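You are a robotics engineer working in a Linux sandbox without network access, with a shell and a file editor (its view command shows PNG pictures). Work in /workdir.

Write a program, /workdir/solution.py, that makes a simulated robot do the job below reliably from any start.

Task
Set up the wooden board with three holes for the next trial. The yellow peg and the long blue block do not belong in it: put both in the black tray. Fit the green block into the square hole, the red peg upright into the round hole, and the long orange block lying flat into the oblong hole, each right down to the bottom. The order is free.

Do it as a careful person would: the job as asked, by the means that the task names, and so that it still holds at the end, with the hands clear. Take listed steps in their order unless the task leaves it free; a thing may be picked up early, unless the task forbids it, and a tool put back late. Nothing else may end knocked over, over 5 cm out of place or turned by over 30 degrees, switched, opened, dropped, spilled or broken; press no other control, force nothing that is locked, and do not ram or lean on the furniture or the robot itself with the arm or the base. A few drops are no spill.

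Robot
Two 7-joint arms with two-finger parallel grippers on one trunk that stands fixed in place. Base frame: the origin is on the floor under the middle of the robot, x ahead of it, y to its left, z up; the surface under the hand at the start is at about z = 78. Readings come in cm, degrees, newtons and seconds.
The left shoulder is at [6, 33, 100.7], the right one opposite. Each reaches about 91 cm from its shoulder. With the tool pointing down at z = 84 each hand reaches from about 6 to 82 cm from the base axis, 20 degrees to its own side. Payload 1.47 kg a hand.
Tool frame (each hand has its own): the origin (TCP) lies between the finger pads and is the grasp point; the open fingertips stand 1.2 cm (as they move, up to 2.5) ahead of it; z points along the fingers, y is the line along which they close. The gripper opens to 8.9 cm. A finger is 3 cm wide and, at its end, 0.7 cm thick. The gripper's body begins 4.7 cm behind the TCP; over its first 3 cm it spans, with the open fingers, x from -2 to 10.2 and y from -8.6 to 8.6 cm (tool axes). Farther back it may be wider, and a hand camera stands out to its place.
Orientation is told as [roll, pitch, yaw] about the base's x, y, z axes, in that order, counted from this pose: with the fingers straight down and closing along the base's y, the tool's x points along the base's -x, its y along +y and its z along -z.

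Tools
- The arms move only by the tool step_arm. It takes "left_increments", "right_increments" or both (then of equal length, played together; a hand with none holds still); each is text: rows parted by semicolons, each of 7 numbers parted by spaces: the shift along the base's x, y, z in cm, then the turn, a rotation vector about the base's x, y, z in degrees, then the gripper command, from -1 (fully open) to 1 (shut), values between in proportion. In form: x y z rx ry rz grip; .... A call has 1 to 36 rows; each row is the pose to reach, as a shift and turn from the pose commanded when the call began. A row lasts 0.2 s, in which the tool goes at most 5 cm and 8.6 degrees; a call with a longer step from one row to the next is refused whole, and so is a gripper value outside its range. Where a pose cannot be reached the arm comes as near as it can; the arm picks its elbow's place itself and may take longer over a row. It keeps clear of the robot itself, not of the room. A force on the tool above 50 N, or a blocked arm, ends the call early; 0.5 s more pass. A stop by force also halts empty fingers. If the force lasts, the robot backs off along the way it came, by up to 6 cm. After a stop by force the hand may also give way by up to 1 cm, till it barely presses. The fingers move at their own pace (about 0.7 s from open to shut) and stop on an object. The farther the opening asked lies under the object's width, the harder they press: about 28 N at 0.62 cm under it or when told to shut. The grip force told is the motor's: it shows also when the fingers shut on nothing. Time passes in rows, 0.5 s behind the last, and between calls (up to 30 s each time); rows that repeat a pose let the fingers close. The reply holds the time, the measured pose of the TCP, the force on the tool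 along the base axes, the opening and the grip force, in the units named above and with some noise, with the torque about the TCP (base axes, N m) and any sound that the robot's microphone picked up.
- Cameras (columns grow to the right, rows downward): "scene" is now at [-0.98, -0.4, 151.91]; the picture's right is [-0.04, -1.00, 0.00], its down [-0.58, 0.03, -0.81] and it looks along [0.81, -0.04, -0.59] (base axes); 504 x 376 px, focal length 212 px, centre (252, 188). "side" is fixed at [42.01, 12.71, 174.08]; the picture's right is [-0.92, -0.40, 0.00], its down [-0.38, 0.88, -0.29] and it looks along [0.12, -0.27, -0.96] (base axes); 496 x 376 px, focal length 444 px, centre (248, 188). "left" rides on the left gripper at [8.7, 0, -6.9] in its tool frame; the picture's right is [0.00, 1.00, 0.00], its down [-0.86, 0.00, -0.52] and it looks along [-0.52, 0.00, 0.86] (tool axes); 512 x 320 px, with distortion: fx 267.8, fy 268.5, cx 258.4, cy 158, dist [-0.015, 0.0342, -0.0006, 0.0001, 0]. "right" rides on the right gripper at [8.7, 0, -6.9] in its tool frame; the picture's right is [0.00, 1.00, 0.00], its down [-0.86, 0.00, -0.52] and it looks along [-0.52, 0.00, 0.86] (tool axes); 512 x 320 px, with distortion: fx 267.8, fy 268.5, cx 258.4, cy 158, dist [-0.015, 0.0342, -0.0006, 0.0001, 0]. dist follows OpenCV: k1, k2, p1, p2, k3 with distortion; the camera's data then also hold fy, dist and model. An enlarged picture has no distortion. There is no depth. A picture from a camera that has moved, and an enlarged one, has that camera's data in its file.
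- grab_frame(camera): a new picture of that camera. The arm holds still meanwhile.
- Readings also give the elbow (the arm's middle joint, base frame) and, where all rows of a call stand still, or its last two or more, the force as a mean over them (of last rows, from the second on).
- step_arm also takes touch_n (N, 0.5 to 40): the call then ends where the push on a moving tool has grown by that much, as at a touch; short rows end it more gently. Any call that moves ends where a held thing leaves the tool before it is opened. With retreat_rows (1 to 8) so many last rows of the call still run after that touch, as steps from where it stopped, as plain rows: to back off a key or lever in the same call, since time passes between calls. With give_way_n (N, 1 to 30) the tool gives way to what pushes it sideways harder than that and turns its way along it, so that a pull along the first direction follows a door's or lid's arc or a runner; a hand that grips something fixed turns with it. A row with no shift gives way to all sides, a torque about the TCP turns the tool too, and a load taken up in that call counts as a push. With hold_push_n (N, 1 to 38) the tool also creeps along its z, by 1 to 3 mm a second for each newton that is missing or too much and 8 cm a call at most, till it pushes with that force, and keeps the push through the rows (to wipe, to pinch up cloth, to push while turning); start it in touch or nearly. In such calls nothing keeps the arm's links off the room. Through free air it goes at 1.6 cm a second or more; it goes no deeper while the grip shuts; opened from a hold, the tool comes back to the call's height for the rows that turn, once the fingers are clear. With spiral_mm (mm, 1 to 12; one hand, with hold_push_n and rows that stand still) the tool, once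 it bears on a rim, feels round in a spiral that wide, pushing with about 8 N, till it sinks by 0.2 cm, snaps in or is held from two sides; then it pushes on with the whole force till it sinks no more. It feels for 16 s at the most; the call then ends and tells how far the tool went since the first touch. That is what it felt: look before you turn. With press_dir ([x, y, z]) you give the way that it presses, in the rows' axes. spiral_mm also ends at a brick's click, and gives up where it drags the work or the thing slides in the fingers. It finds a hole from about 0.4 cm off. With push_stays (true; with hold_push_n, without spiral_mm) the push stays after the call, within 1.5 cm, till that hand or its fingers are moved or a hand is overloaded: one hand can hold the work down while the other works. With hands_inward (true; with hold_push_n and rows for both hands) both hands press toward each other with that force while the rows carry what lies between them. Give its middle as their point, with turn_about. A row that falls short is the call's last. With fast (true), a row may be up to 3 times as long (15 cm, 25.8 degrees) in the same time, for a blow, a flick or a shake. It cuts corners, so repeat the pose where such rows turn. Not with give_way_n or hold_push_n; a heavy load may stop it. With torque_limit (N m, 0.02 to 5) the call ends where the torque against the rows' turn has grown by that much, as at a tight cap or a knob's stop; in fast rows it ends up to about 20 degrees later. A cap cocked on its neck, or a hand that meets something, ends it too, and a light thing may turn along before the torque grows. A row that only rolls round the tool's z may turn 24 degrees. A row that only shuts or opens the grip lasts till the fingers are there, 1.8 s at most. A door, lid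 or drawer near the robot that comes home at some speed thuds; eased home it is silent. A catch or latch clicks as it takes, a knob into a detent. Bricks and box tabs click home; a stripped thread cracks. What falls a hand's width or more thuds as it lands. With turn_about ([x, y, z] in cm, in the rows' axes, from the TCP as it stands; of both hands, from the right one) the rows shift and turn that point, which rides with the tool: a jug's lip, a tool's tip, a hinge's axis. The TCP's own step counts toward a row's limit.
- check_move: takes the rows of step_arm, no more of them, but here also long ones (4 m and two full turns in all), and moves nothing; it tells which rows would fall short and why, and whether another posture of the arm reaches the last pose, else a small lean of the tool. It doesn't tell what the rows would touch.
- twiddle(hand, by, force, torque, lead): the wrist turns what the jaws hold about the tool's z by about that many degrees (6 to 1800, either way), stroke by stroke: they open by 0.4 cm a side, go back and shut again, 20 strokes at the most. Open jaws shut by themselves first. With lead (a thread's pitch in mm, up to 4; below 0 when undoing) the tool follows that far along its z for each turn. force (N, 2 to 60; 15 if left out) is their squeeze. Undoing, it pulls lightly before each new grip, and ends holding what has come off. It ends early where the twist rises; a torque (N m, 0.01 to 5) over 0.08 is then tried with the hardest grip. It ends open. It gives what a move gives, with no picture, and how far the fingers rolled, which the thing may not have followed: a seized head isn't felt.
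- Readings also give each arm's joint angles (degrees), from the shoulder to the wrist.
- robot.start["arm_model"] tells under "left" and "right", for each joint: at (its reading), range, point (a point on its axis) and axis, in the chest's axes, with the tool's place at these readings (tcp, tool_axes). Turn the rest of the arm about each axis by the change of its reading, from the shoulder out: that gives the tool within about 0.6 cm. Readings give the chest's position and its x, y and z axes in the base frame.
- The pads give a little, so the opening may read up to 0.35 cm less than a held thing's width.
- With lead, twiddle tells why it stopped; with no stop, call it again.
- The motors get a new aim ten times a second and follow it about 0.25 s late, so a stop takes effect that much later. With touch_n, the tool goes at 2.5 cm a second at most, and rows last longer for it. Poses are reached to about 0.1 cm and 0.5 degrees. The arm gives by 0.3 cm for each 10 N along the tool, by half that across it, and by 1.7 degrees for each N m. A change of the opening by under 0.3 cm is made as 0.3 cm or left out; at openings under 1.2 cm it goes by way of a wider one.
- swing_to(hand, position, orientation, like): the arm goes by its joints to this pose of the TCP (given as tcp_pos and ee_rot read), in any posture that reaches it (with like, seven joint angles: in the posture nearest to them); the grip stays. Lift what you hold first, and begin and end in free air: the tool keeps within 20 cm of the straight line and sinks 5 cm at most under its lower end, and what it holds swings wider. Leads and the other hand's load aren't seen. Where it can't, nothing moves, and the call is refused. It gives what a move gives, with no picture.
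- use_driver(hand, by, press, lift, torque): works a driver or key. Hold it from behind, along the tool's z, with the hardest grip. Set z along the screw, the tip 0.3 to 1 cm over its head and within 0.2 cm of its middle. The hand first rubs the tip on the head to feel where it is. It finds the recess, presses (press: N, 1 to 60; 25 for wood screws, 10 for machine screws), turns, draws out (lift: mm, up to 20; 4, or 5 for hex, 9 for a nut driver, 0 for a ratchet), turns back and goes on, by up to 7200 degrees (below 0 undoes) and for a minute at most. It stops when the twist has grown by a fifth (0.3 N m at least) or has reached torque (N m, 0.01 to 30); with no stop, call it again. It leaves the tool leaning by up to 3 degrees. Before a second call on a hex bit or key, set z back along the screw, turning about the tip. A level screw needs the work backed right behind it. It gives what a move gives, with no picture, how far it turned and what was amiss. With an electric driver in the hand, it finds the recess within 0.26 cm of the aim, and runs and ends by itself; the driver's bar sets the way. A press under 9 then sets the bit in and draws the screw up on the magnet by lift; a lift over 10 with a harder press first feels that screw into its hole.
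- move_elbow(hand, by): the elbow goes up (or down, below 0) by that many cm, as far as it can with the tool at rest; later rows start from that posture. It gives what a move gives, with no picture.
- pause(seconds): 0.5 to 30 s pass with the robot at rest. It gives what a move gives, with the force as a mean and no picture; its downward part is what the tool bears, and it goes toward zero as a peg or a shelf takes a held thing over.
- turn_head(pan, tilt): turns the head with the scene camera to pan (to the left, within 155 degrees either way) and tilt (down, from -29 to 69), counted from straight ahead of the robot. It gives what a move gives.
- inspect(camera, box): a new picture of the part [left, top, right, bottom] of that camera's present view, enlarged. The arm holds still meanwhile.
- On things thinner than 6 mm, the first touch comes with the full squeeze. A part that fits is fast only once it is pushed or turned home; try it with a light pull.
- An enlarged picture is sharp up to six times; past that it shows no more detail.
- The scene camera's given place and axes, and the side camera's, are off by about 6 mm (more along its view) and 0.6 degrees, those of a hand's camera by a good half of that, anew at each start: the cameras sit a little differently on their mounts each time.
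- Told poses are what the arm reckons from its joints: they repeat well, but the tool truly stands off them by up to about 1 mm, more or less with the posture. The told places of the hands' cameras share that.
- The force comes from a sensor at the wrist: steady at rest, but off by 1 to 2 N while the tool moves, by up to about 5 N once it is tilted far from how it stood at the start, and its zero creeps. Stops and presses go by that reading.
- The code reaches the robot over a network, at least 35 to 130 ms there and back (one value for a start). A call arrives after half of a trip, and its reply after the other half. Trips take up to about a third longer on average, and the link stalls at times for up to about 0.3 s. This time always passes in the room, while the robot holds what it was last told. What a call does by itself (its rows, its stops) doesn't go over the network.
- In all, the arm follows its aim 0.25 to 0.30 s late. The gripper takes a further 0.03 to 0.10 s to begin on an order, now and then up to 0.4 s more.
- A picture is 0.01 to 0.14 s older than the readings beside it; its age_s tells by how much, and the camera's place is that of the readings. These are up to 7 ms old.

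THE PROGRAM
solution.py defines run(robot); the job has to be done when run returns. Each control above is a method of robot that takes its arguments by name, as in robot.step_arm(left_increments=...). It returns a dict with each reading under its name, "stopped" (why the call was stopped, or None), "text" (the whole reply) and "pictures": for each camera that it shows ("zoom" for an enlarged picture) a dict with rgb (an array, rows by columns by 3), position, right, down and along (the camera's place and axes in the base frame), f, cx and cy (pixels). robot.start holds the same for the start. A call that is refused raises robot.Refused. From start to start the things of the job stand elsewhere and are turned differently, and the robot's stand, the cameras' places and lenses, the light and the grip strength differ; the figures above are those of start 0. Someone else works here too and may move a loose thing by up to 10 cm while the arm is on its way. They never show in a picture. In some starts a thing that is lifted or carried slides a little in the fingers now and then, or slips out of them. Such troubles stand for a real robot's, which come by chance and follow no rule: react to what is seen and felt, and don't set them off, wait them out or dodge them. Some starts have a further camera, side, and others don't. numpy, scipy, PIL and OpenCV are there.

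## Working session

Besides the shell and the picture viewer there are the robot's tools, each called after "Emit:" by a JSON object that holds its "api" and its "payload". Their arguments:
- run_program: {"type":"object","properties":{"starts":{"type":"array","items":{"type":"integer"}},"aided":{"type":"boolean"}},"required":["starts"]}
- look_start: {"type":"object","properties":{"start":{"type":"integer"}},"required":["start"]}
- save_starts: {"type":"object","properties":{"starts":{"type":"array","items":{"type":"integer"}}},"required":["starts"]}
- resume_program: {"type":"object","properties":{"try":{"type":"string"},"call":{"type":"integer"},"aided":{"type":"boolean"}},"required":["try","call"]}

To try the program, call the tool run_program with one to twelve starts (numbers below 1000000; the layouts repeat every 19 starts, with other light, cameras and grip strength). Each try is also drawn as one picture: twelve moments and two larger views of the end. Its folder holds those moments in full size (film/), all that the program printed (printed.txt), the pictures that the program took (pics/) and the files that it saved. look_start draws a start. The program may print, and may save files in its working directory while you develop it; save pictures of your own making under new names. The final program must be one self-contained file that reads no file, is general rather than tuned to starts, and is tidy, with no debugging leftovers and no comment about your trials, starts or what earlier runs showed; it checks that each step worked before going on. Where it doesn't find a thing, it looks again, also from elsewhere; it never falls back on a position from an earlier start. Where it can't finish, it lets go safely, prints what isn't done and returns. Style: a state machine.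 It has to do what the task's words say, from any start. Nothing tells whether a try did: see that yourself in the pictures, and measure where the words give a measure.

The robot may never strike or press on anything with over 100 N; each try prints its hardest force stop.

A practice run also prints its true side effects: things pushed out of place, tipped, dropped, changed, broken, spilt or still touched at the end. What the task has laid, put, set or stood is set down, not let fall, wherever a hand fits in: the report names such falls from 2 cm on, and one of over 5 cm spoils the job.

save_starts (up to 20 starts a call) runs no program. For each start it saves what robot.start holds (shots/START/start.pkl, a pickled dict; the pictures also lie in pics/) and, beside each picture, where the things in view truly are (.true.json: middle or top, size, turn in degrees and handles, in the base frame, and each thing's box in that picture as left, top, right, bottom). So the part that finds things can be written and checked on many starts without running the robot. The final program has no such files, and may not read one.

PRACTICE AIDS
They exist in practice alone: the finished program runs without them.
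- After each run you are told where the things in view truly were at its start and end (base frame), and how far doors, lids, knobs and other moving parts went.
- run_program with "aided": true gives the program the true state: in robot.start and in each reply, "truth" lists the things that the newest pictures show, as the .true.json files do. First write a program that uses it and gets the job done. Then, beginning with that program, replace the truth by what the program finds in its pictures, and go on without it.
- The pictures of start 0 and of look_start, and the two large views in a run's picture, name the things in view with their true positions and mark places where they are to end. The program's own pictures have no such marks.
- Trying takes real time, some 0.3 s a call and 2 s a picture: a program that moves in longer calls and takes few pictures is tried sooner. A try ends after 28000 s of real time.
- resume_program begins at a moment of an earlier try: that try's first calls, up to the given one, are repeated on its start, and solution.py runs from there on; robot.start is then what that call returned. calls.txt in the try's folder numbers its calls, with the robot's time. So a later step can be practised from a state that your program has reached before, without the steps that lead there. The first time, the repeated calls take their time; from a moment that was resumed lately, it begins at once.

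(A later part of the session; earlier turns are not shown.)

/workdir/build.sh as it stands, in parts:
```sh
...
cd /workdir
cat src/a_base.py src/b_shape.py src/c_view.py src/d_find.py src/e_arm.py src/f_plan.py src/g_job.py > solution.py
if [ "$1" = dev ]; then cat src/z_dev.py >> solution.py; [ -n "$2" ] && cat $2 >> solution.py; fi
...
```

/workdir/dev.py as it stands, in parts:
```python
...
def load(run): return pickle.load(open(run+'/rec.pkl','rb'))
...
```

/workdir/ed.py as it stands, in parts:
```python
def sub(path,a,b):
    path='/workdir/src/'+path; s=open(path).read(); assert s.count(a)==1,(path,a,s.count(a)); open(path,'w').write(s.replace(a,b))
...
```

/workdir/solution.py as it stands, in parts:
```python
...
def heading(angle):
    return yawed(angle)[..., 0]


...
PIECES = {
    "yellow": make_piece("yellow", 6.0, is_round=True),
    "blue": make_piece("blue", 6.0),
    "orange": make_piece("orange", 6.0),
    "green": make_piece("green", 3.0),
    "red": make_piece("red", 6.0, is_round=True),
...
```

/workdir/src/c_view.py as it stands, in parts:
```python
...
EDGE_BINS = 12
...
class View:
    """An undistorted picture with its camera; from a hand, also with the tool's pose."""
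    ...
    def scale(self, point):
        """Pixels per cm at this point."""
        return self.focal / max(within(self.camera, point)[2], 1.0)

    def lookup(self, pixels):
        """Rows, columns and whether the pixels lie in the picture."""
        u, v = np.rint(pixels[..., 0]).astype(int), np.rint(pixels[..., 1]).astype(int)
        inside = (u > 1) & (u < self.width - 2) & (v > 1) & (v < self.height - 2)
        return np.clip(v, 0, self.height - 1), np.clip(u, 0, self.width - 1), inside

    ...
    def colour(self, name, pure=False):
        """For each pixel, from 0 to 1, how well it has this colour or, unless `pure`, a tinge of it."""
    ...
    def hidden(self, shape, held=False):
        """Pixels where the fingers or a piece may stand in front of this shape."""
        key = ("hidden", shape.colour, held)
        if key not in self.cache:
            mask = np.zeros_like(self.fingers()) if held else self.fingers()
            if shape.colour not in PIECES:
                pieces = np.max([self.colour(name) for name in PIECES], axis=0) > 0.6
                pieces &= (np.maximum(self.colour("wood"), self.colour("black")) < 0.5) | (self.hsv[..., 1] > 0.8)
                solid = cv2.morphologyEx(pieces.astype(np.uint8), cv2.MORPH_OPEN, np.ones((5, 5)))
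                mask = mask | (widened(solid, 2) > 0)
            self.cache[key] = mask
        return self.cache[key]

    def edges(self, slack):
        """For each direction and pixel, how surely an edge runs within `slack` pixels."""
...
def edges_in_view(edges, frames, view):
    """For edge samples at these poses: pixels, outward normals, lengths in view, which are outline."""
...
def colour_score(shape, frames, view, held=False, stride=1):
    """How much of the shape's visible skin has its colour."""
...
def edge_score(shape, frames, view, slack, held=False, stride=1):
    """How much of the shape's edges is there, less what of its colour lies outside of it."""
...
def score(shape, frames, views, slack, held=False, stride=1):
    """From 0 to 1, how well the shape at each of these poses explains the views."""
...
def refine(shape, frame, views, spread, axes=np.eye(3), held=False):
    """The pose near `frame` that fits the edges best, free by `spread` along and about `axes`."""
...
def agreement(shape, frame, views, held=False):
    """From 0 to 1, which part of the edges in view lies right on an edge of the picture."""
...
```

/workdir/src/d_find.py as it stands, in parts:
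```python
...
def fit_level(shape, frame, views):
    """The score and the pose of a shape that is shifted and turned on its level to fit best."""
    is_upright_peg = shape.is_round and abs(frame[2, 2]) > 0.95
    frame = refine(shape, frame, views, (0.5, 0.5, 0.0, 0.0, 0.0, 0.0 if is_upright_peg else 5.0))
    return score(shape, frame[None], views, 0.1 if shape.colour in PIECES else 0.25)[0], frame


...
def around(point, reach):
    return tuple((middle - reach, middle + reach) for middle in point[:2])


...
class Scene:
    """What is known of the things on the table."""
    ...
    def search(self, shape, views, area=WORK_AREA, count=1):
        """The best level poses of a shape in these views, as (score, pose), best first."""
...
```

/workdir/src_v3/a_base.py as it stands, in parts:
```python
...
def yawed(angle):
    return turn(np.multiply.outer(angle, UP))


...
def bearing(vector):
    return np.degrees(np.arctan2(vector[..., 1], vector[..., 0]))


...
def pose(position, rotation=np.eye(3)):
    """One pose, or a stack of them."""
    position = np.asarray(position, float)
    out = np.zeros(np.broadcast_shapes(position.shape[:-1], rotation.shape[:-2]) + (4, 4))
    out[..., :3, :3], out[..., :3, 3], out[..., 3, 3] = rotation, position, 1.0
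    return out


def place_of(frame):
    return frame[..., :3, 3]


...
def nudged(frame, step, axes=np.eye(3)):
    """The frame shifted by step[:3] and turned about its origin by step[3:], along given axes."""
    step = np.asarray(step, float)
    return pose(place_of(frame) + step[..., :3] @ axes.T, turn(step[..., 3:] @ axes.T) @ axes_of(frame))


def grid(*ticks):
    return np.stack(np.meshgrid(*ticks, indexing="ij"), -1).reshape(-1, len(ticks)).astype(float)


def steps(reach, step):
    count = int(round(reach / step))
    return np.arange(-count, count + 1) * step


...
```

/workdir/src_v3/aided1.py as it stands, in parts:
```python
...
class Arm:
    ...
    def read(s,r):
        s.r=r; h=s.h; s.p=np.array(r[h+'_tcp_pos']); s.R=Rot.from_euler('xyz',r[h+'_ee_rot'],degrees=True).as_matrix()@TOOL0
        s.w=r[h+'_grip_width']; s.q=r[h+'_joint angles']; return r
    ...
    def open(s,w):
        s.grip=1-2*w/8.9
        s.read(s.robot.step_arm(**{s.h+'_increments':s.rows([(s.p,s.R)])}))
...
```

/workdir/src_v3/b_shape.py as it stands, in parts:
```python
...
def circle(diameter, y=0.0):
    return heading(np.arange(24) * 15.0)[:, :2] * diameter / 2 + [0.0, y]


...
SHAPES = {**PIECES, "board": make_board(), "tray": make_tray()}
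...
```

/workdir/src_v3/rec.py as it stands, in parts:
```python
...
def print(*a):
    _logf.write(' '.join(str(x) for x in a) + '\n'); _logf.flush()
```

Emit:
{"api": "run_program", "payload": {"starts": [413,414,415,416,417,418]}}

```text
start 413: the program ran to its end; ended at 330 s after 184 calls; force stops 0; side effects: none; picture: runs/024_start413/film.png
truly, at the start (base frame, cm): round peg middle [37.0, 16.8, 81.8], turned 180.0 degrees; tray top [68.8, 4.3, 78.4], turned -37.0 degrees; long blue block middle [37.0, 4.7, 81.8], turned 180.0 degrees; green block middle [65.4, -27.1, 79.5], turned 98.0 degrees; square hole top [37.0, 16.8, 78.8], turned 180.0 degrees; round peg middle [64.6, 36.3, 81.0], turned 10.0 degrees; round hole top [37.0, 11.5, 78.8], turned 180.0 degrees; long orange block middle [44.8, -0.2, 79.5], turned 26.0 degrees; oblong hole top [37.0, 4.7, 78.8], turned 180.0 degrees; purple block middle [57.2, -19.9, 79.5], turned 178.0 degrees; long red block middle [47.2, -20.4, 79.5], turned 180.0 degrees; purple block middle [67.0, -19.6, 79.5], turned 179.0 degrees; sorting tray middle [68.8, 4.3, 79.6], turned -37.0 degrees; long red block middle [47.2, -30.4, 79.5], turned -179.0 degrees; fitting board middle [37.0, 10.0, 79.3], turned 180.0 degrees; purple block middle [76.9, -19.8, 79.5], turned -175.0 degrees
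truly, at the end (base frame, cm): round peg middle [65.3, 5.7, 81.4], turned -174.0 degrees; tray top [68.8, 4.3, 78.4], turned -37.0 degrees; long blue block middle [71.1, 1.3, 81.4], turned 157.0 degrees; green block middle [37.1, 16.8, 80.3], turned 90.0 degrees; square hole top [37.0, 16.8, 78.8], turned 180.0 degrees; round peg middle [37.0, 11.5, 81.8], turned 11.0 degrees; round hole top [37.0, 11.5, 78.8], turned 180.0 degrees; long orange block middle [37.2, 4.8, 80.3], turned 0.0 degrees; oblong hole top [37.0, 4.7, 78.8], turned 180.0 degrees; scale power button middle [54.9, 57.5, 80.1], slid to -0.0 (shut 0.0, open 0.2); block scale tare button middle [54.9, 46.5, 79.9], slid to -0.0 (shut 0.0, open 0.2); block scale middle [63.5, 52.0, 78.9], turned -90.0 degrees; orange block middle [57.0, -39.6, 79.5], turned -179.0 degrees; long red block middle [47.2, -30.4, 79.5], turned -179.0 degrees
truly, parts that move: scale power button slides from 0 (shut) to 2 (open) mm: -0 at the start, -0 to -0 on the way, -0 at the end; block scale tare button slides from 0 (shut) to 2 (open) mm: -0 at the start, -0 to -0 on the way, -0 at the end; timer reset button slides from 0 (shut) to 3 (open) mm: -0 at the start, -0 to -0 on the way, -0 at the end; block box lid turns from 0 (shut) to 104 (open) degrees: -0 at the start, -0 to -0 on the way, -0 at the end; timer stop button slides from 0 (shut) to 3 (open) mm: -0 at the start, -0 to -0 on the way, -0 at the end; turntable platter turns from 0 (shut) to 360 (open) degrees: 0 at the start, 0 to 0 on the way, 0 at the end
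All five pieces are in place.

start 414: the program ran to its end; ended at 338 s after 191 calls; force stops 0; side effects: none; picture: runs/024_start414/film.png
truly, at the start (base frame, cm): round peg middle [50.0, 6.9, 81.8], turned 180.0 degrees; tray top [69.1, 3.8, 78.4], turned -16.0 degrees; long blue block middle [50.0, -5.2, 81.8], turned 180.0 degrees; green block middle [67.5, -42.8, 79.5], turned 116.0 degrees; square hole top [50.0, 6.9, 78.8], turned 180.0 degrees; round peg middle [70.6, 26.8, 81.0], turned -129.0 degrees; round hole top [50.0, 1.6, 78.8], turned 180.0 degrees; long orange block middle [56.5, -16.6, 79.5], turned -82.0 degrees; oblong hole top [50.0, -5.2, 78.8], turned 180.0 degrees; fitting board middle [50.0, 0.1, 79.3], turned 180.0 degrees; long red block middle [60.2, -30.3, 79.5], turned 180.0 degrees; block scale tare button middle [49.9, 41.5, 79.9], slid to -0.0 (shut 0.0, open 0.2); sorting tray middle [69.1, 3.8, 79.6], turned -16.0 degrees; long red block middle [60.2, -40.3, 79.5], turned -179.0 degrees; purple block middle [70.2, -29.8, 79.5], turned 178.0 degrees; block scale middle [58.5, 47.0, 78.9], turned -90.0 degrees
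truly, at the end (base frame, cm): round peg middle [65.4, 3.8, 81.4], turned 180.0 degrees; tray top [69.1, 3.8, 78.4], turned -16.0 degrees; long blue block middle [72.3, 1.8, 81.4], turned 179.0 degrees; green block middle [50.1, 7.0, 80.3], turned 177.0 degrees; square hole top [50.0, 6.9, 78.8], turned 180.0 degrees; round peg middle [50.0, 1.7, 81.8], turned 171.0 degrees; round hole top [50.0, 1.6, 78.8], turned 180.0 degrees; long orange block middle [50.0, -5.1, 80.3], turned 1.0 degrees; oblong hole top [50.0, -5.2, 78.8], turned 180.0 degrees; block scale tare button middle [49.9, 41.5, 79.9], slid to -0.0 (shut 0.0, open 0.2); block scale middle [58.5, 47.0, 78.9], turned -90.0 degrees; long red block middle [60.2, -40.3, 79.5], turned -179.0 degrees; orange block middle [70.0, -49.5, 79.5], turned -179.0 degrees
truly, parts that move: block scale tare button slides from 0 (shut) to 2 (open) mm: -0 at the start, -0 to -0 on the way, -0 at the end; scale power button slides from 0 (shut) to 2 (open) mm: -0 at the start, -0 to -0 on the way, -0 at the end; timer reset button slides from 0 (shut) to 3 (open) mm: -0 at the start, -0 to -0 on the way, -0 at the end; timer stop button slides from 0 (shut) to 3 (open) mm: -0 at the start, -0 to -0 on the way, -0 at the end; timer start button slides from 0 (shut) to 3 (open) mm: -0 at the start, -0 to -0 on the way, -0 at the end; block box lid turns from 0 (shut) to 104 (open) degrees: -0 at the start, -0 to -0 on the way, -0 at the end
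All five pieces are in place.

start 415: the program ran to its end; ended at 327 s after 184 calls; force stops 0; side effects: none; picture: runs/024_start415/film.png
truly, at the start (base frame, cm): round peg middle [50.0, 7.7, 81.8], turned 180.0 degrees; tray top [69.3, -1.8, 78.4], turned 51.0 degrees; long blue block middle [50.0, -4.4, 81.8], turned 180.0 degrees; green block middle [71.4, -43.9, 79.5], turned 117.0 degrees; square hole top [50.0, 7.7, 78.8], turned 180.0 degrees; round peg middle [71.7, 16.7, 81.0], turned 60.0 degrees; round hole top [50.0, 2.4, 78.8], turned 180.0 degrees; long orange block middle [57.9, -18.7, 79.5], turned -63.0 degrees; oblong hole top [50.0, -4.4, 78.8], turned 180.0 degrees; fitting board middle [50.0, 0.9, 79.3], turned 180.0 degrees; long red block middle [60.2, -29.5, 79.5], turned 180.0 degrees; long red block middle [60.2, -39.5, 79.5], turned -179.0 degrees; purple block middle [70.2, -29.0, 79.5], turned 178.0 degrees; sorting tray middle [69.3, -1.8, 79.6], turned 51.0 degrees; block scale tare button middle [49.9, 41.5, 79.9], slid to -0.0 (shut 0.0, open 0.2)
truly, at the end (base frame, cm): round peg middle [66.1, -4.1, 81.4], turned 172.0 degrees; tray top [69.3, -1.8, 78.4], turned 51.0 degrees; long blue block middle [70.9, 1.6, 81.4], turned -174.0 degrees; green block middle [50.0, 7.6, 80.3], turned 87.0 degrees; square hole top [50.0, 7.7, 78.8], turned -180.0 degrees; round peg middle [50.0, 2.4, 81.8], turned 59.0 degrees; round hole top [50.0, 2.4, 78.8], turned -180.0 degrees; long orange block middle [50.0, -4.4, 80.3], turned -1.0 degrees; oblong hole top [50.0, -4.4, 78.8], turned -180.0 degrees; block scale tare button middle [49.9, 41.5, 79.9], slid to -0.0 (shut 0.0, open 0.2); block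 scale middle [58.5, 47.0, 78.9], turned -90.0 degrees; long red block middle [60.2, -39.5, 79.5], turned -179.0 degrees; orange block middle [70.0, -48.8, 79.5], turned -179.0 degrees
truly, parts that move: block scale tare button slides from 0 (shut) to 2 (open) mm: -0 at the start, -0 to -0 on the way, -0 at the end; scale power button slides from 0 (shut) to 2 (open) mm: -0 at the start, -0 to -0 on the way, -0 at the end; timer reset button slides from 0 (shut) to 3 (open) mm: -0 at the start, -0 to -0 on the way, -0 at the end; timer stop button slides from 0 (shut) to 3 (open) mm: -0 at the start, -0 to -0 on the way, -0 at the end; timer start button slides from 0 (shut) to 3 (open) mm: -0 at the start, -0 to -0 on the way, -0 at the end; block box lid turns from 0 (shut) to 104 (open) degrees: -0 at the start, -0 to -0 on the way, -0 at the end
All five pieces are in place.

start 416: the program ran to its end; ended at 325 s after 184 calls; force stops 0; side effects: none; picture: runs/024_start416/film.png
truly, at the start (base frame, cm): round peg middle [50.0, 9.3, 81.8], turned 180.0 degrees; tray top [68.2, 2.4, 78.4], turned 154.0 degrees; long blue block middle [50.0, -2.8, 81.8], turned 180.0 degrees; green block middle [71.6, -39.4, 79.5], turned -152.0 degrees; square hole top [50.0, 9.3, 78.8], turned 180.0 degrees; round peg middle [61.9, 23.4, 81.0], turned 171.0 degrees; round hole top [50.0, 4.0, 78.8], turned 180.0 degrees; long orange block middle [59.0, -9.2, 79.5], turned 92.0 degrees; oblong hole top [50.0, -2.8, 78.8], turned 180.0 degrees; long red block middle [60.2, -27.9, 79.5], turned 180.0 degrees; long red block middle [60.2, -37.9, 79.5], turned -179.0 degrees; fitting board middle [50.0, 2.5, 79.3], turned 180.0 degrees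; purple block middle [70.2, -27.4, 79.5], turned 178.0 degrees
truly, at the end (base frame, cm): round peg middle [64.4, 3.0, 81.4], turned -178.0 degrees; tray top [68.2, 2.4, 78.4], turned 154.0 degrees; long blue block middle [71.1, -0.1, 81.4], turned 169.0 degrees; green block middle [49.9, 9.3, 80.3], turned -179.0 degrees; square hole top [50.0, 9.3, 78.8], turned 180.0 degrees; round peg middle [50.0, 4.0, 81.8], turned 174.0 degrees; round hole top [50.0, 4.0, 78.8], turned 180.0 degrees; long orange block middle [50.0, -2.7, 80.3], turned 180.0 degrees; oblong hole top [50.0, -2.8, 78.8], turned 180.0 degrees; scale power button middle [49.9, 57.5, 80.1], slid to -0.0 (shut 0.0, open 0.2); block scale tare button middle [49.9, 46.5, 79.9], slid to -0.0 (shut 0.0, open 0.2); block scale middle [58.5, 52.0, 78.9], turned -90.0 degrees; long red block middle [60.2, -37.9, 79.5], turned -179.0 degrees; orange block middle [70.0, -47.1, 79.5], turned -179.0 degrees
truly, parts that move: scale power button slides from 0 (shut) to 2 (open) mm: -0 at the start, -0 to -0 on the way, -0 at the end; block scale tare button slides from 0 (shut) to 2 (open) mm: -0 at the start, -0 to -0 on the way, -0 at the end; timer reset button slides from 0 (shut) to 3 (open) mm: -0 at the start, -0 to -0 on the way, -0 at the end; timer stop button slides from 0 (shut) to 3 (open) mm: -0 at the start, -0 to -0 on the way, -0 at the end; block box lid turns from 0 (shut) to 104 (open) degrees: -0 at the start, -0 to -0 on the way, -0 at the end
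All five pieces are in place.

start 417: the program ran to its end; ended at 311 s after 184 calls; force stops 0; side effects: none; picture: runs/024_start417/film.png
truly, at the start (base frame, cm): round peg middle [60.0, 15.3, 81.8], turned 180.0 degrees; tray top [73.9, 12.0, 78.4], turned -91.0 degrees; long blue block middle [60.0, 3.2, 81.8], turned 180.0 degrees; green block middle [86.6, -29.3, 79.5], turned 107.0 degrees; square hole top [60.0, 15.3, 78.8], turned 180.0 degrees; round peg middle [80.9, 30.8, 81.0], turned 108.0 degrees; round hole top [60.0, 10.0, 78.8], turned 180.0 degrees; long orange block middle [68.2, -7.3, 79.5], turned -32.0 degrees; oblong hole top [60.0, 3.2, 78.8], turned 180.0 degrees; fitting board middle [60.0, 8.5, 79.3], turned 180.0 degrees
truly, at the end (base frame, cm): round peg middle [73.1, 15.6, 81.4], turned 174.0 degrees; tray top [73.9, 12.0, 78.4], turned -91.0 degrees; long blue block middle [73.0, 8.5, 81.4], turned 179.0 degrees; green block middle [59.9, 15.2, 80.3], turned 91.0 degrees; square hole top [60.0, 15.3, 78.8], turned 180.0 degrees; round peg middle [60.1, 10.0, 81.8], turned 103.0 degrees; round hole top [60.0, 10.0, 78.8], turned 180.0 degrees; long orange block middle [60.0, 3.0, 80.3], turned 0.0 degrees; oblong hole top [60.0, 3.2, 78.8], turned 180.0 degrees; scale power button middle [59.9, 52.5, 80.1], slid to -0.0 (shut 0.0, open 0.2); block scale tare button middle [59.9, 41.5, 79.9], slid to -0.0 (shut 0.0, open 0.2); block scale middle [68.5, 47.0, 78.9], turned -90.0 degrees
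truly, parts that move: scale power button slides from 0 (shut) to 2 (open) mm: -0 at the start, -0 to -0 on the way, -0 at the end; block scale tare button slides from 0 (shut) to 2 (open) mm: -0 at the start, -0 to -0 on the way, -0 at the end; block box lid turns from 0 (shut) to 104 (open) degrees: -0 at the start, -0 to -0 on the way, -0 at the end; timer reset button slides from 0 (shut) to 3 (open) mm: -0 at the start, -0 to -0 on the way, -0 at the end; timer stop button slides from 0 (shut) to 3 (open) mm: -0 at the start, -0 to -0 on the way, -0 at the end; timer start button slides from 0 (shut) to 3 (open) mm: -0 at the start, -0 to -0 on the way, -0 at the end
All five pieces are in place.

start 418: the program ran to its end; ended at 324 s after 184 calls; force stops 0; side effects: none; picture: runs/024_start418/film.png
truly, at the start (base frame, cm): round peg middle [53.4, 6.8, 81.8], turned 180.0 degrees; tray top [68.2, -5.1, 78.4], turned -172.0 degrees; long blue block middle [53.4, -5.3, 81.8], turned 180.0 degrees; green block middle [76.7, -41.3, 79.5], turned -46.0 degrees; square hole top [53.4, 6.8, 78.8], turned 180.0 degrees; round peg middle [66.4, 11.6, 81.0], turned 139.0 degrees; round hole top [53.4, 1.5, 78.8], turned 180.0 degrees; long orange block middle [58.1, -18.5, 79.5], turned -21.0 degrees; oblong hole top [53.4, -5.3, 78.8], turned 180.0 degrees; block scale tare button middle [49.9, 36.5, 79.9], slid to -0.0 (shut 0.0, open 0.2); fitting board middle [53.4, 0.0, 79.3], turned 180.0 degrees; long red block middle [63.6, -30.4, 79.5], turned 180.0 degrees; long red block middle [63.6, -40.4, 79.5], turned -179.0 degrees; block scale middle [58.5, 42.0, 78.9], turned -90.0 degrees; scale power button middle [49.9,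 47.5, 80.1], slid to -0.0 (shut 0.0, open 0.2); sorting tray middle [68.2, -5.1, 79.6], turned -172.0 degrees
truly, at the end (base frame, cm): round peg middle [64.5, -4.6, 81.4], turned 173.0 degrees; tray top [68.2, -5.1, 78.4], turned -172.0 degrees; long blue block middle [72.0, -5.5, 81.4], turned -172.0 degrees; green block middle [53.5, 6.8, 80.3], turned -90.0 degrees; square hole top [53.4, 6.8, 78.8], turned 180.0 degrees; round peg middle [53.4, 1.4, 81.8], turned 140.0 degrees; round hole top [53.4, 1.5, 78.8], turned 180.0 degrees; long orange block middle [53.5, -5.5, 80.3], turned -1.0 degrees; oblong hole top [53.4, -5.3, 78.8], turned 180.0 degrees; scale power button middle [49.9, 47.5, 80.1], slid to -0.0 (shut 0.0, open 0.2); block scale tare button middle [49.9, 36.5, 79.9], slid to -0.0 (shut 0.0, open 0.2); block scale middle [58.5, 42.0, 78.9], turned -90.0 degrees; long red block middle [63.6, -40.4, 79.5], turned -179.0 degrees
truly, parts that move: block scale tare button slides from 0 (shut) to 2 (open) mm: -0 at the start, -0 to -0 on the way, -0 at the end; scale power button slides from 0 (shut) to 2 (open) mm: -0 at the start, -0 to -0 on the way, -0 at the end; timer reset button slides from 0 (shut) to 3 (open) mm: -0 at the start, -0 to -0 on the way, -0 at the end; block box lid turns from 0 (shut) to 104 (open) degrees: -0 at the start, -0 to -0 on the way, -0 at the end; timer stop button slides from 0 (shut) to 3 (open) mm: -0 at the start, -0 to -0 on the way, -0 at the end; timer start button slides from 0 (shut) to 3 (open) mm: -0 at the start, -0 to -0 on the way, -0 at the end
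All five pieces are in place.
```

```bash
cd /workdir && ls runs/023_start407 runs/024_start414; head -5 runs/023_start407/calls.txt | cut -c1-220; for r in 023_start407 024_start414 022_start405; do echo == $r; awk '{print $1,$2,$3,$4,$5}' runs/$r/calls.txt | cut -c1-50 | tail -n +1 | python3 -c "
import sys,re
L=open('runs/$r/calls.txt').read().splitlines()
out=[]
for l in L:
    m=re.search(r'(step_arm|inspect|swing_to|check_move|turn_head)',l)
    if not m: continue
    k={'step_arm':'s','inspect':'I','swing_to':'W','check_move':'c','turn_head':'h'}[m.group(1)]
    if 'touch_n' in l: k='T'
    if 'spiral' in l: k='@'
    out.append(k)
print(''.join(out))"; done
```

```text
runs/023_start407:
calls.txt
film
film.png
pics
printed.txt
solution.py

runs/024_start414:
calls.txt
film
film.png
pics
printed.txt
solution.py
1 3.5 s swing_to
2 7.1 s swing_to
3 8.5 s turn_head
4 8.5 s inspect
5 10.0 s turn_head
== 023_start407
WWhIhIhIWIWIWhIhIhIhIhIhIWIcsIcsIcsIcsIcsIcsIcsIcsIcscIsssssIssssscsIcsIcsIcsIcscIsssssIssssscsIcsIWWIcsIcsIcsIcsIcsIcsIcscIsssssIssssscsIcsIWIcsIcscIsssssIssssscsIcsIWWIcsIcscIsssssIssssscsIcsIcsIcsIW
== 024_start414
WWhIhIhIWIcsIcsIcsIcsIcsIcsIcsIcsIcscIsssssIssssscsIcsIcsIcsIcscIsssssIssssscsIcsIWWIcsIcsIcsIcsIcsIcsIcscIsssssIssssscsIcsIWIcsIcscIsssssIssssscsIcsIWWIcsIcscIsssssIssIsIsIssssscsIcsIcsIcsIW
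== 022_start405
WWhIhIhIWIcsIcsIcsIcsIcsIcsIcsIcsIcscIsssssIssssscsIcsIcsIcsIcscIsssssIsIssssscsIcsIWWIcsIcsIcsIcsIcsIcsIcscIsssssIssssscsIcsIWIcsIcscIsssssIssssscsIcsIWWIcsIcscIsssssIssssscsIcsIcsIcsIW
```

```bash
cd /workdir && ls runs/023_start407/pics | head -40; python - <<'E'
import cv2,glob,numpy as np
fs=sorted(glob.glob('runs/023_start407/pics/*zoom.png'))[:12]
ims=[cv2.resize(cv2.imread(f),(504,340)) for f in fs]
cv2.imwrite('m407.png',np.vstack([np.hstack(ims[i:i+3]) for i in range(0,12,3)]))
E
```

```text
000_left.json
000_left.png
000_right.json
000_right.png
000_scene.json
000_scene.png
000_side.json
000_side.png
005_zoom.json
005_zoom.png
007_zoom.json
007_zoom.png
009_zoom.json
009_zoom.png
012_zoom.json
012_zoom.png
014_zoom.json
014_zoom.png
018_zoom.json
018_zoom.png
020_zoom.json
020_zoom.png
022_zoom.json
022_zoom.png
025_zoom.json
025_zoom.png
027_zoom.json
027_zoom.png
029_zoom.json
029_zoom.png
032_zoom.json
032_zoom.png
035_zoom.json
035_zoom.png
039_zoom.json
039_zoom.png
042_zoom.json
042_zoom.png
046_zoom.json
046_zoom.png
```

View /workdir/m407.png

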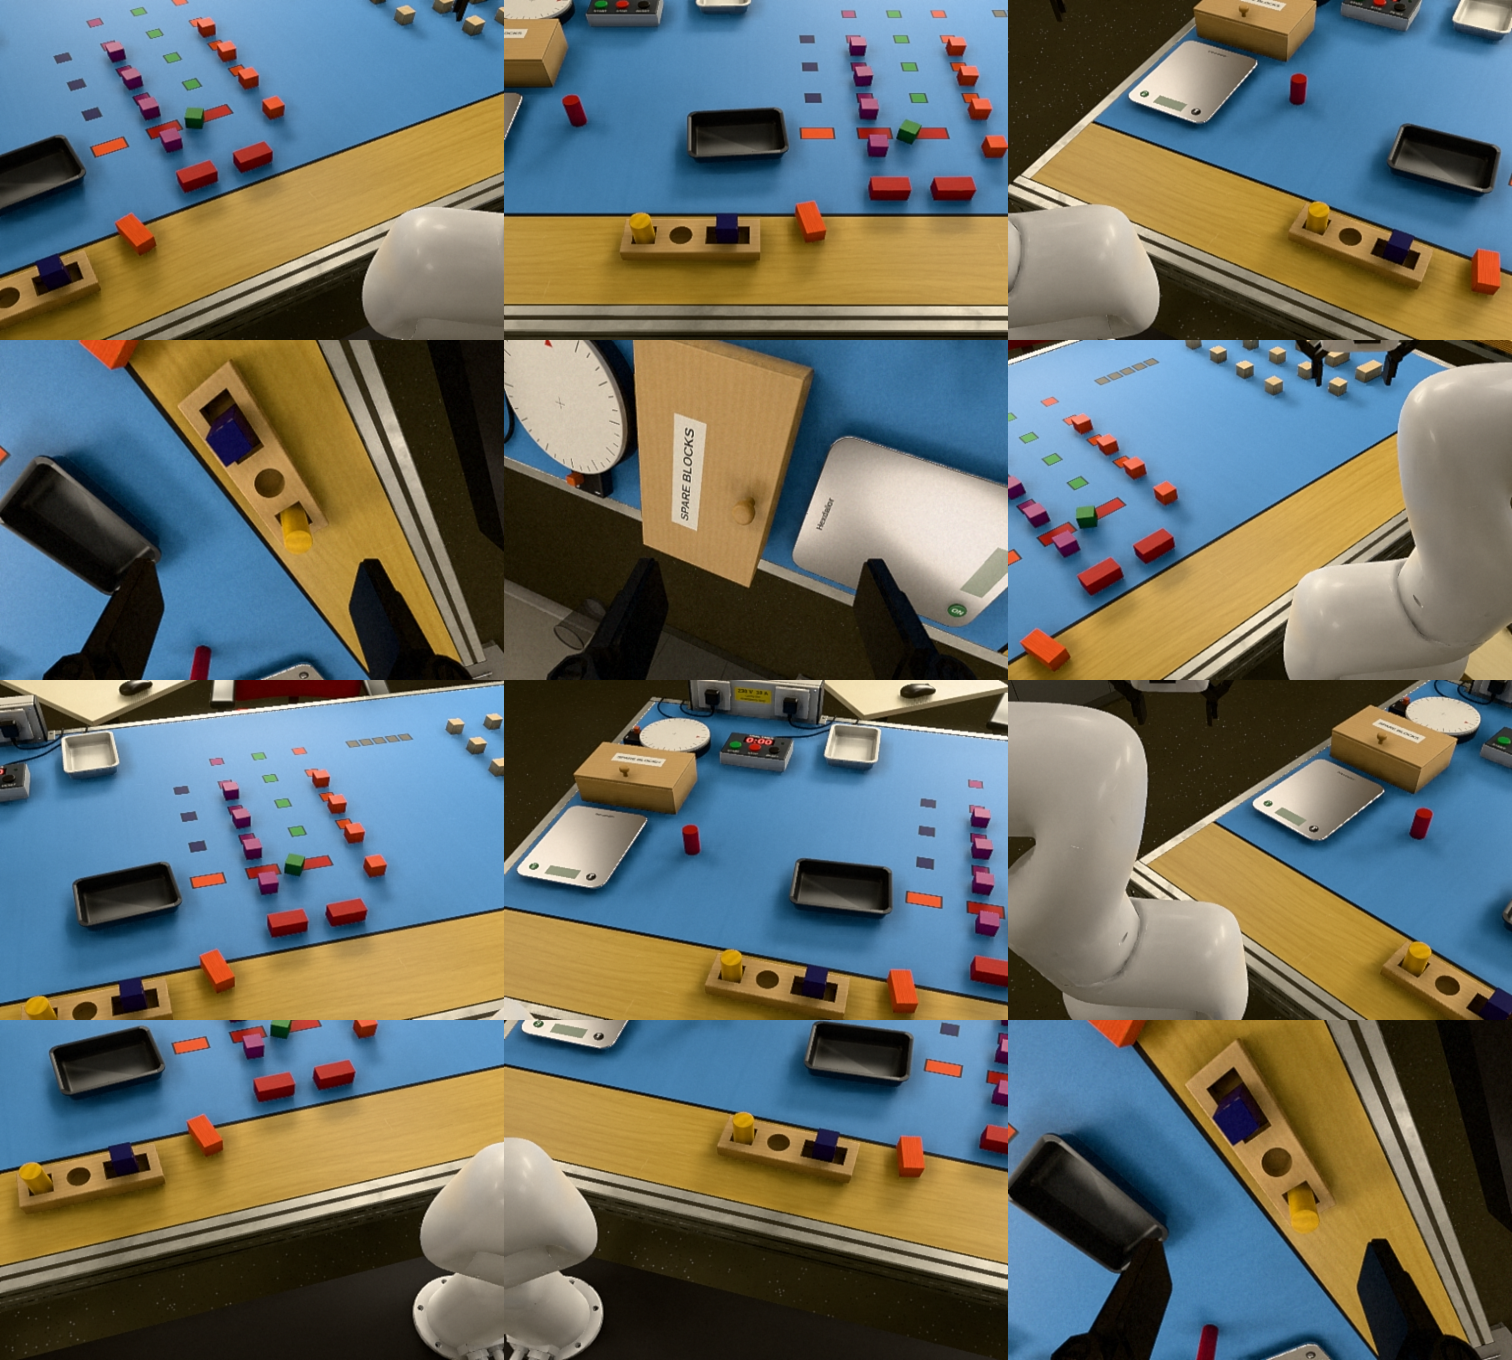

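```bash
cd /workdir && sed -n 1,40p dev.py | cut -c1-200; cat > t44.py <<'E'
from dev import *
for n in ('012','014','032'):
    f=f'runs/023_start407/pics/{n}_zoom.json'
    p=json.load(open(f)); p['rgb']=cv2.imread(f[:-4]+'png')[...,::-1].copy(); v=View(p)
    sc=Scene(); c=[40,10] if n!='014' else [82,52]
    for q,fr in sc.search(SHAPES['board'],[v],around(c,12)):
        print(n,round(q,3),place_of(fr).round(2),round(float(bearing(fr[:3,0])),1),'col',colour_score(SHAPES['board'],fr[None],v),'edge',edge_score(SHAPES['board'],fr[None],v,.25),'agree',agreement(SHAPES['board'],fr,[v]))
E
python t44.py
```

```text
import sys,pickle,glob,time,json
import numpy as np
exec(''.join(open(f'/workdir/src/{n}.py').read() for n in ['a_base','b_shape','c_view','d_find','e_arm','f_plan','g_job']))
np.set_printoptions(precision=2,suppress=True,linewidth=220)
TOOL0=np.diag([-1.,1,-1])
def load(run): return pickle.load(open(run+'/rec.pkl','rb'))
def mkview(e,mount=np.zeros(6)):
    h=e['args']['camera']; pic=list(e['reply']['pictures'].values())[0]
    if h=='scene': return View(pic)
    st=e['state']; T=pose(st[h+'_tcp_pos'],Rotation.from_euler('xyz',st[h+'_ee_rot'],degrees=True).as_matrix()@TOOL0)
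    return View(pic,T,st[h+'_grip_width'],mount)
NM={'blue':'long blue block','green':'green block','orange':'long orange block','board':'fitting board','tray':'sorting tray','red':'round peg','yellow':'round peg'}
def true(e,name,near=None):
    T=[t for t in e['reply']['truth'] if t['name']==NM[name] and t['centre'][0]<100]
    if not T: return None
    if near is not None: T.sort(key=lambda t:norm(np.array(t['centre'])-near))
    t=T[0]; R=yawed(t['yaw'])
    if name=='orange': R=R@LYING
    return pose(t['centre'],R)
def draw(e,view,items):
    im=np.ascontiguousarray(list(e['reply']['pictures'].values())[0]['rgb'][...,::-1])
    for shape,fr in items:
        px,n,l,o=edges_in_view(shape.edges,fr,view)
        for p in px[l>0]: cv2.circle(im,tuple(int(x) for x in np.rint(p*8)),8,(255,255,255),-1,cv2.LINE_AA,3)
    return im
def sheet(ims,cols,out='/workdir/m.png',scale=1):
    h=max(i.shape[0] for i in ims); w=max(i.shape[1] for i in ims)
    ims=[cv2.copyMakeBorder(i,0,h-i.shape[0],0,w-i.shape[1],0) for i in ims]
    while len(ims)%cols: ims.append(np.zeros_like(ims[0]))
    cv2.imwrite(out,cv2.resize(np.vstack([np.hstack(ims[i:i+cols]) for i in range(0,len(ims),cols)]),None,fx=scale,fy=scale,interpolation=cv2.INTER_AREA))
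def rview(e): return mkview(e,e['mount'] if e['mount'] is not None else np.zeros(6))
def rgb(e): return list(e['reply']['pictures'].values())[0]['rgb']
def scene_of(e):
    s=Scene(); s.known=dict(e['known']); s.table_z=e['table_z']; return s
012 0.355 [40.79 10.45 79.3 ] 180.0 col [0.84] edge [0.5] agree 0.3599277071908892
012 0.336 [40.79 10.45 79.3 ] -0.0 col [0.84] edge [0.47] agree 0.34938803643518845
014 0.394 [80.98 49.52 79.3 ] 0.0 col [1.] edge [0.39] agree 0.28039279350861035
014 0.388 [80.85 49.52 79.3 ] 179.7 col [1.] edge [0.39] agree 0.2840698014386703
032 0.364 [40.76 10.22 79.3 ] 179.8 col [0.86] edge [0.49] agree 0.3171912919463894
032 0.304 [40.77 13.06 79.3 ] -0.2 col [0.84] edge [0.43] agree 0.2962656251286302
```

```bash
cd /workdir && cat > t45.py <<'E'
from dev import *
f='runs/023_start407/pics/012_zoom.json'
p=json.load(open(f)); p['rgb']=cv2.imread(f[:-4]+'png')[...,::-1].copy(); v=View(p)
sc=Scene(); B=SHAPES['board']
q,fr=sc.search(B,[v],around([40,10],12))[0]
T=pose([40,10,79.3],yawed(180.))
fr2=refine(B,T,[v],(.5,.5,.5,0,0,5))
print(place_of(fr2),score(B,fr2[None],[v],.25),agreement(B,fr2,[v]), v.scale(place_of(fr)))
K=3
ims=[]
for F in (fr,fr2):
    im=cv2.resize(np.ascontiguousarray(p['rgb'][...,::-1]),None,fx=K,fy=K,interpolation=cv2.INTER_CUBIC)
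    px,n,l,o=edges_in_view(B.edges,F,v)
    vv,uu,ins=v.lookup(px); d=np.rint((bearing(n)+90)/180*EDGE_BINS).astype(int)%EDGE_BINS
    e=v.edges(.25*v.scale(place_of(F)))[d,vv,uu]; h=v.hidden(B)[vv,uu]
    for P,ee,hh in zip(px[l>0],e[l>0],h[l>0]):
        cv2.circle(im,tuple(int(x) for x in (P+.5)*K),2,(255,0,0) if hh else (0,int(255*ee),int(255*(1-ee))),-1)
    ims.append(im[0:720,480:1080])
hid=cv2.resize(np.dstack([v.hidden(B)*255,v.colour('wood')*255,v.colour('yellow')*255]).astype(np.uint8),None,fx=K,fy=K)[0:720,480:1080]
cv2.imwrite('m.png',np.hstack(ims+[hid]))
E
python t45.py
```

```text
[39.94 10.46 78.65] [0.61] 0.7898960065345366 9.123675364719595
```

View /workdir/m.png

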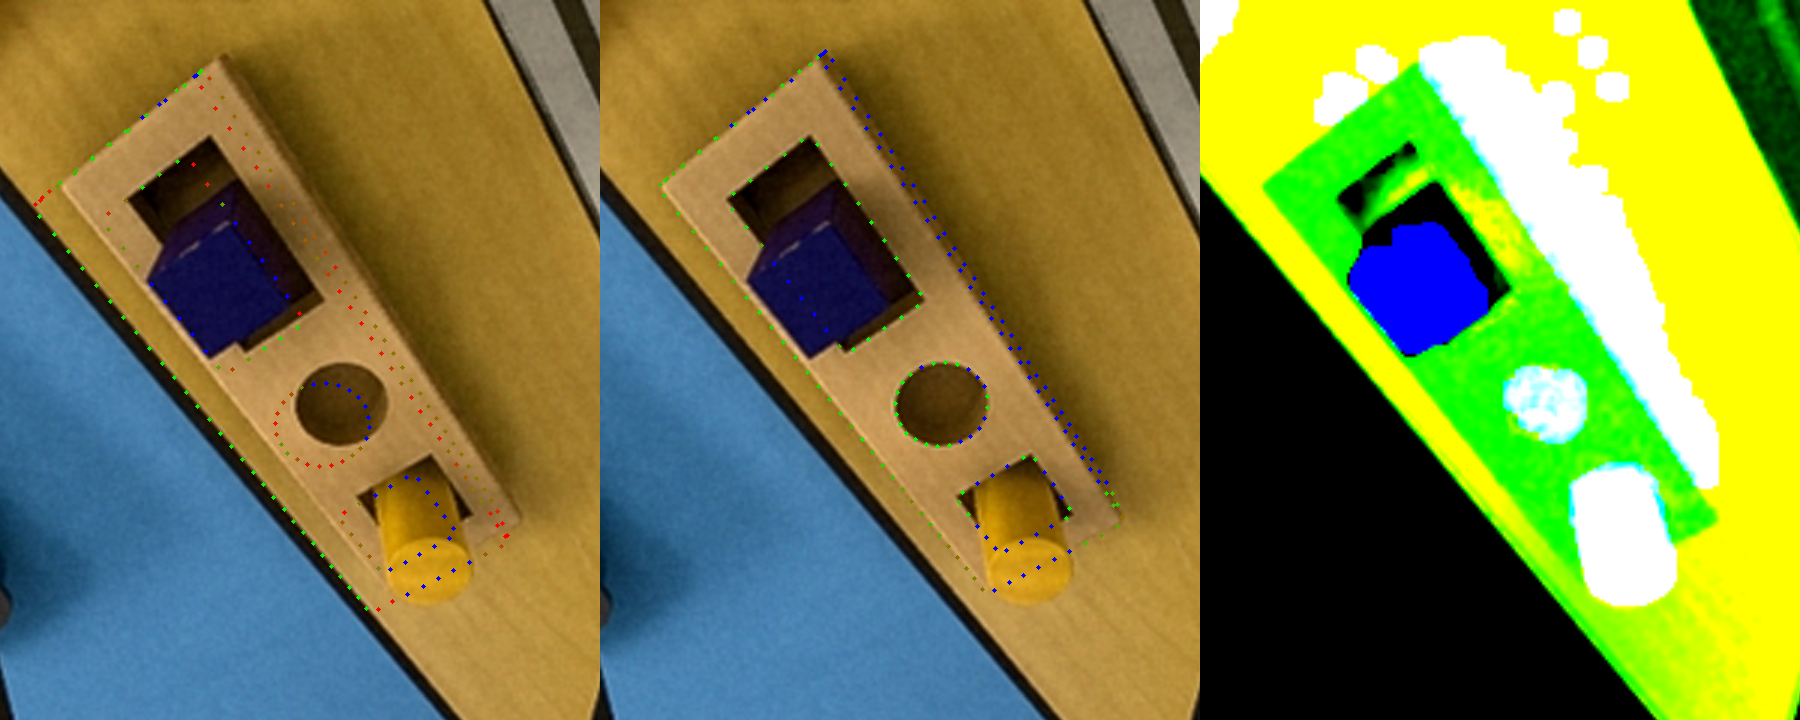

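```bash
cd /workdir && cat > t46.py <<'E'
from dev import *
f='runs/023_start407/pics/012_zoom.json'
p=json.load(open(f)); p['rgb']=cv2.imread(f[:-4]+'png')[...,::-1].copy(); v=View(p)
sc=Scene(); B=SHAPES['board']
T=pose([40,10.3,79.3],yawed(180.))
q,fr2=fit_level(B,T,[v]); print('level',q,place_of(fr2),agreement(B,fr2,[v]))
G=nudged(pose([40,10,79.3],yawed(180.)),grid(steps(1,.5),steps(1,.5),[0],[0],[0],[0]))
print(score(B,G,[v],.3).reshape(5,5)); print(colour_score(B,G,v,stride=3).reshape(5,5)); print(score(B,G,[v],.3,stride=7).reshape(5,5))
print(v.hsv[60:130:10,270:330:10].transpose(2,0,1))
print('peg',v.hsv[165:198:6,294:315:5].transpose(2,0,1))
E
python t46.py
```

```text
level 0.5690562562980215 [39.74 10.44 79.3 ] 0.5360465266668718
[[0.17 0.19 0.2  0.22 0.2 ]
 [0.4  0.46 0.54 0.55 0.45]
 [0.39 0.48 0.56 0.54 0.47]
 [0.53 0.56 0.63 0.65 0.55]
 [0.33 0.3  0.35 0.39 0.29]]
[[0.72 0.72 0.72 0.72 0.72]
 [0.93 0.93 0.93 0.93 0.93]
 [0.97 0.97 0.93 0.93 0.93]
 [1.   1.   1.   0.97 0.97]
 [0.87 0.74 0.75 0.8  0.78]]
[[0.07 0.15 0.16 0.19 0.22]
 [0.3  0.42 0.52 0.54 0.42]
 [0.21 0.47 0.48 0.54 0.42]
 [0.45 0.47 0.63 0.65 0.54]
 [0.14 0.15 0.2  0.22 0.4 ]]
[[[44.08 42.83 41.19 42.77 40.91 40.9 ]
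  [40.92 43.28 42.27 41.62 41.42 41.65]
  [36.35 41.77 42.25 41.12 41.67 41.61]
  [36.21 37.04 43.09 42.13 42.03 41.13]
  [35.05 36.24 41.29 42.21 41.57 42.3 ]
  [34.77 35.5  34.84 42.65 41.77 41.1 ]
  [35.77 34.91 34.68 36.51 43.02 42.23]]

 [[ 0.92  0.84  0.82  0.78  0.78  0.75]
  [ 0.93  0.89  0.8   0.78  0.75  0.78]
  [ 0.64  0.93  0.86  0.82  0.79  0.76]
  [ 0.62  0.81  0.91  0.87  0.78  0.75]
  [ 0.57  0.56  0.91  0.87  0.79  0.76]
  [ 0.56  0.57  0.55  0.93  0.85  0.75]
  [ 0.54  0.53  0.56  0.78  0.88  0.78]]

 [[ 0.34  0.47  0.54  0.57  0.59  0.61]
  [ 0.33  0.39  0.5   0.55  0.6   0.58]
  [ 0.53  0.34  0.42  0.5   0.55  0.59]
  [ 0.55  0.41  0.37  0.44  0.54  0.59]
  [ 0.66  0.7   0.33  0.41  0.52  0.58]
  [ 0.7   0.74  0.74  0.35  0.44  0.59]
  [ 0.68  0.75  0.76  0.41  0.39  0.52]]]
peg [[[41.18 40.39 40.35 40.07 36.97]
  [41.56 41.07 40.69 40.46 28.53]
  [42.26 41.33 40.34 40.68 38.18]
  [43.48 42.79 42.79 42.76 42.5 ]
  [42.3  41.95 42.06 42.47 42.09]
  [41.58 41.91 42.31 42.02 42.27]]

 [[ 1.    0.99  0.98  0.9   0.61]
  [ 1.    0.98  0.99  0.99  0.94]
  [ 1.    1.    1.    1.    0.74]
  [ 0.92  0.91  0.91  0.91  0.9 ]
  [ 0.89  0.89  0.89  0.91  0.92]
  [ 0.85  0.85  0.87  0.9   0.82]]

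 [[ 0.57  0.5   0.48  0.49  0.43]
  [ 0.67  0.57  0.51  0.51  0.18]
  [ 0.73  0.61  0.54  0.51  0.6 ]
  [ 0.86  0.85  0.82  0.82  0.71]
  [ 0.83  0.82  0.82  0.79  0.78]
  [ 0.85  0.86  0.85  0.82  0.78]]]
```

```bash
cd /workdir && cp solution.py solution_v024.py && cp -r src src_v024 && python - <<'E'
from ed import sub
sub('d_find.py','''    is_upright_peg = shape.is_round and abs(frame[2, 2]) > 0.95
    frame = refine(shape, frame, views, (0.5, 0.5, 0.0, 0.0, 0.0, 0.0 if is_upright_peg else 5.0))
    return score(shape, frame[None], views, 0.1 if shape.colour in PIECES else 0.25)[0], frame
''','''    spread = (0.5, 0.5, 0.0, 0.0, 0.0, 0.0 if shape.is_round and abs(frame[2, 2]) > 0.95 else 5.0)
    if shape.colour in PIECES:
        frame = refine(shape, frame, views, spread)
        return score(shape, frame[None], views, 0.1)[0], frame
    # A long edge can settle on a line that runs beside it, so the fit begins from several places.
    starts = [frame, *frame @ pose(0.8 * heading(np.arange(0.0, 360.0, 90.0)))]
    frames = np.array([refine(shape, start, views, spread) for start in starts])
    scores = score(shape, frames, views, 0.25)
    best = np.argmax(scores + [agreement(shape, fitted, views) for fitted in frames])
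    return scores[best], frames[best]
''')
sub('c_view.py','''                pieces &= (np.maximum(self.colour("wood"), self.colour("black")) < 0.5) | (self.hsv[..., 1] > 0.8)
''','''                vivid = (self.hsv[..., 1] > 0.8) & (self.hsv[..., 2] > 0.55)
                pieces &= (np.maximum(self.colour("wood"), self.colour("black")) < 0.5) | vivid
''')
E
./build.sh; python t44.py; ls runs | sed 's/_start.*//' | sort | uniq -c | tr '\n' ' '; ls shots | wc -l; ls shots/200 shots/200/pics; cat heads.py | cut -c1-220
```

```text
1567 solution.py
012 0.677 [39.98 10.43 79.3 ] 178.5 col [0.96] edge [0.73] agree 0.38644877340599754
012 0.665 [39.96 10.45 79.3 ] -180.0 col [0.95] edge [0.73] agree 0.41168295441800445
014 0.394 [80.98 49.52 79.3 ] 0.0 col [1.] edge [0.39] agree 0.28039279350861035
014 0.39 [80.85 49.52 79.3 ] 179.7 col [1.] edge [0.39] agree 0.28120535979776906
032 0.651 [39.97 10.43 79.3 ] 178.3 col [0.95] edge [0.72] agree 0.3642645407980796
032 0.611 [39.96 10.46 79.3 ] -180.0 col [0.92] edge [0.72] agree 0.40760943988186804
      1 002       1 003       6 004       4 005       8 006      10 007       7 008       6 009       6 010      12 011       2 012      12 019       6 020       4 021       7 022       6 023       6 024 139
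shots/200:
pics
start.pkl

shots/200/pics:
000_left.json
000_left.png
000_left.true.json
000_right.json
000_right.png
000_right.true.json
000_scene.json
000_scene.png
000_scene.true.json
000_side.json
000_side.png
000_side.true.json
# head views of all runs with the truth of holders and pieces
from dev import *
import re,os
def head_sets():
    seen=set()
    for run in sorted(glob.glob('runs/0*_start*'),reverse=True):
        s=int(run.split('start')[1])
        if s in seen or not os.path.isdir(run+'/pics') or run<'runs/006': continue
        fs=sorted(glob.glob(run+'/pics/*_zoom.json'))[:3]
        if len(fs)<3: continue
        vs=[]
        for f in fs:
            p=json.load(open(f)); p['rgb']=cv2.imread(f[:-4]+'png')[...,::-1]; vs.append(p)
        if any(p['position'][2]<140 for p in vs): continue
        seen.add(s); yield s,vs
def truth_of(s):
    T={}
    for cam in('scene','side','left','right'):
        f=f'shots/{s%19}/pics/000_{cam}.true.json'
        if os.path.exists(f):
            j=json.load(open(f)); j=j if isinstance(j,list) else j.get('things',j)
            for t in j:
                if 'centre' in t: T[(t['name'],tuple(np.round(t['centre'])))]=t
    return list(T.values())
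```

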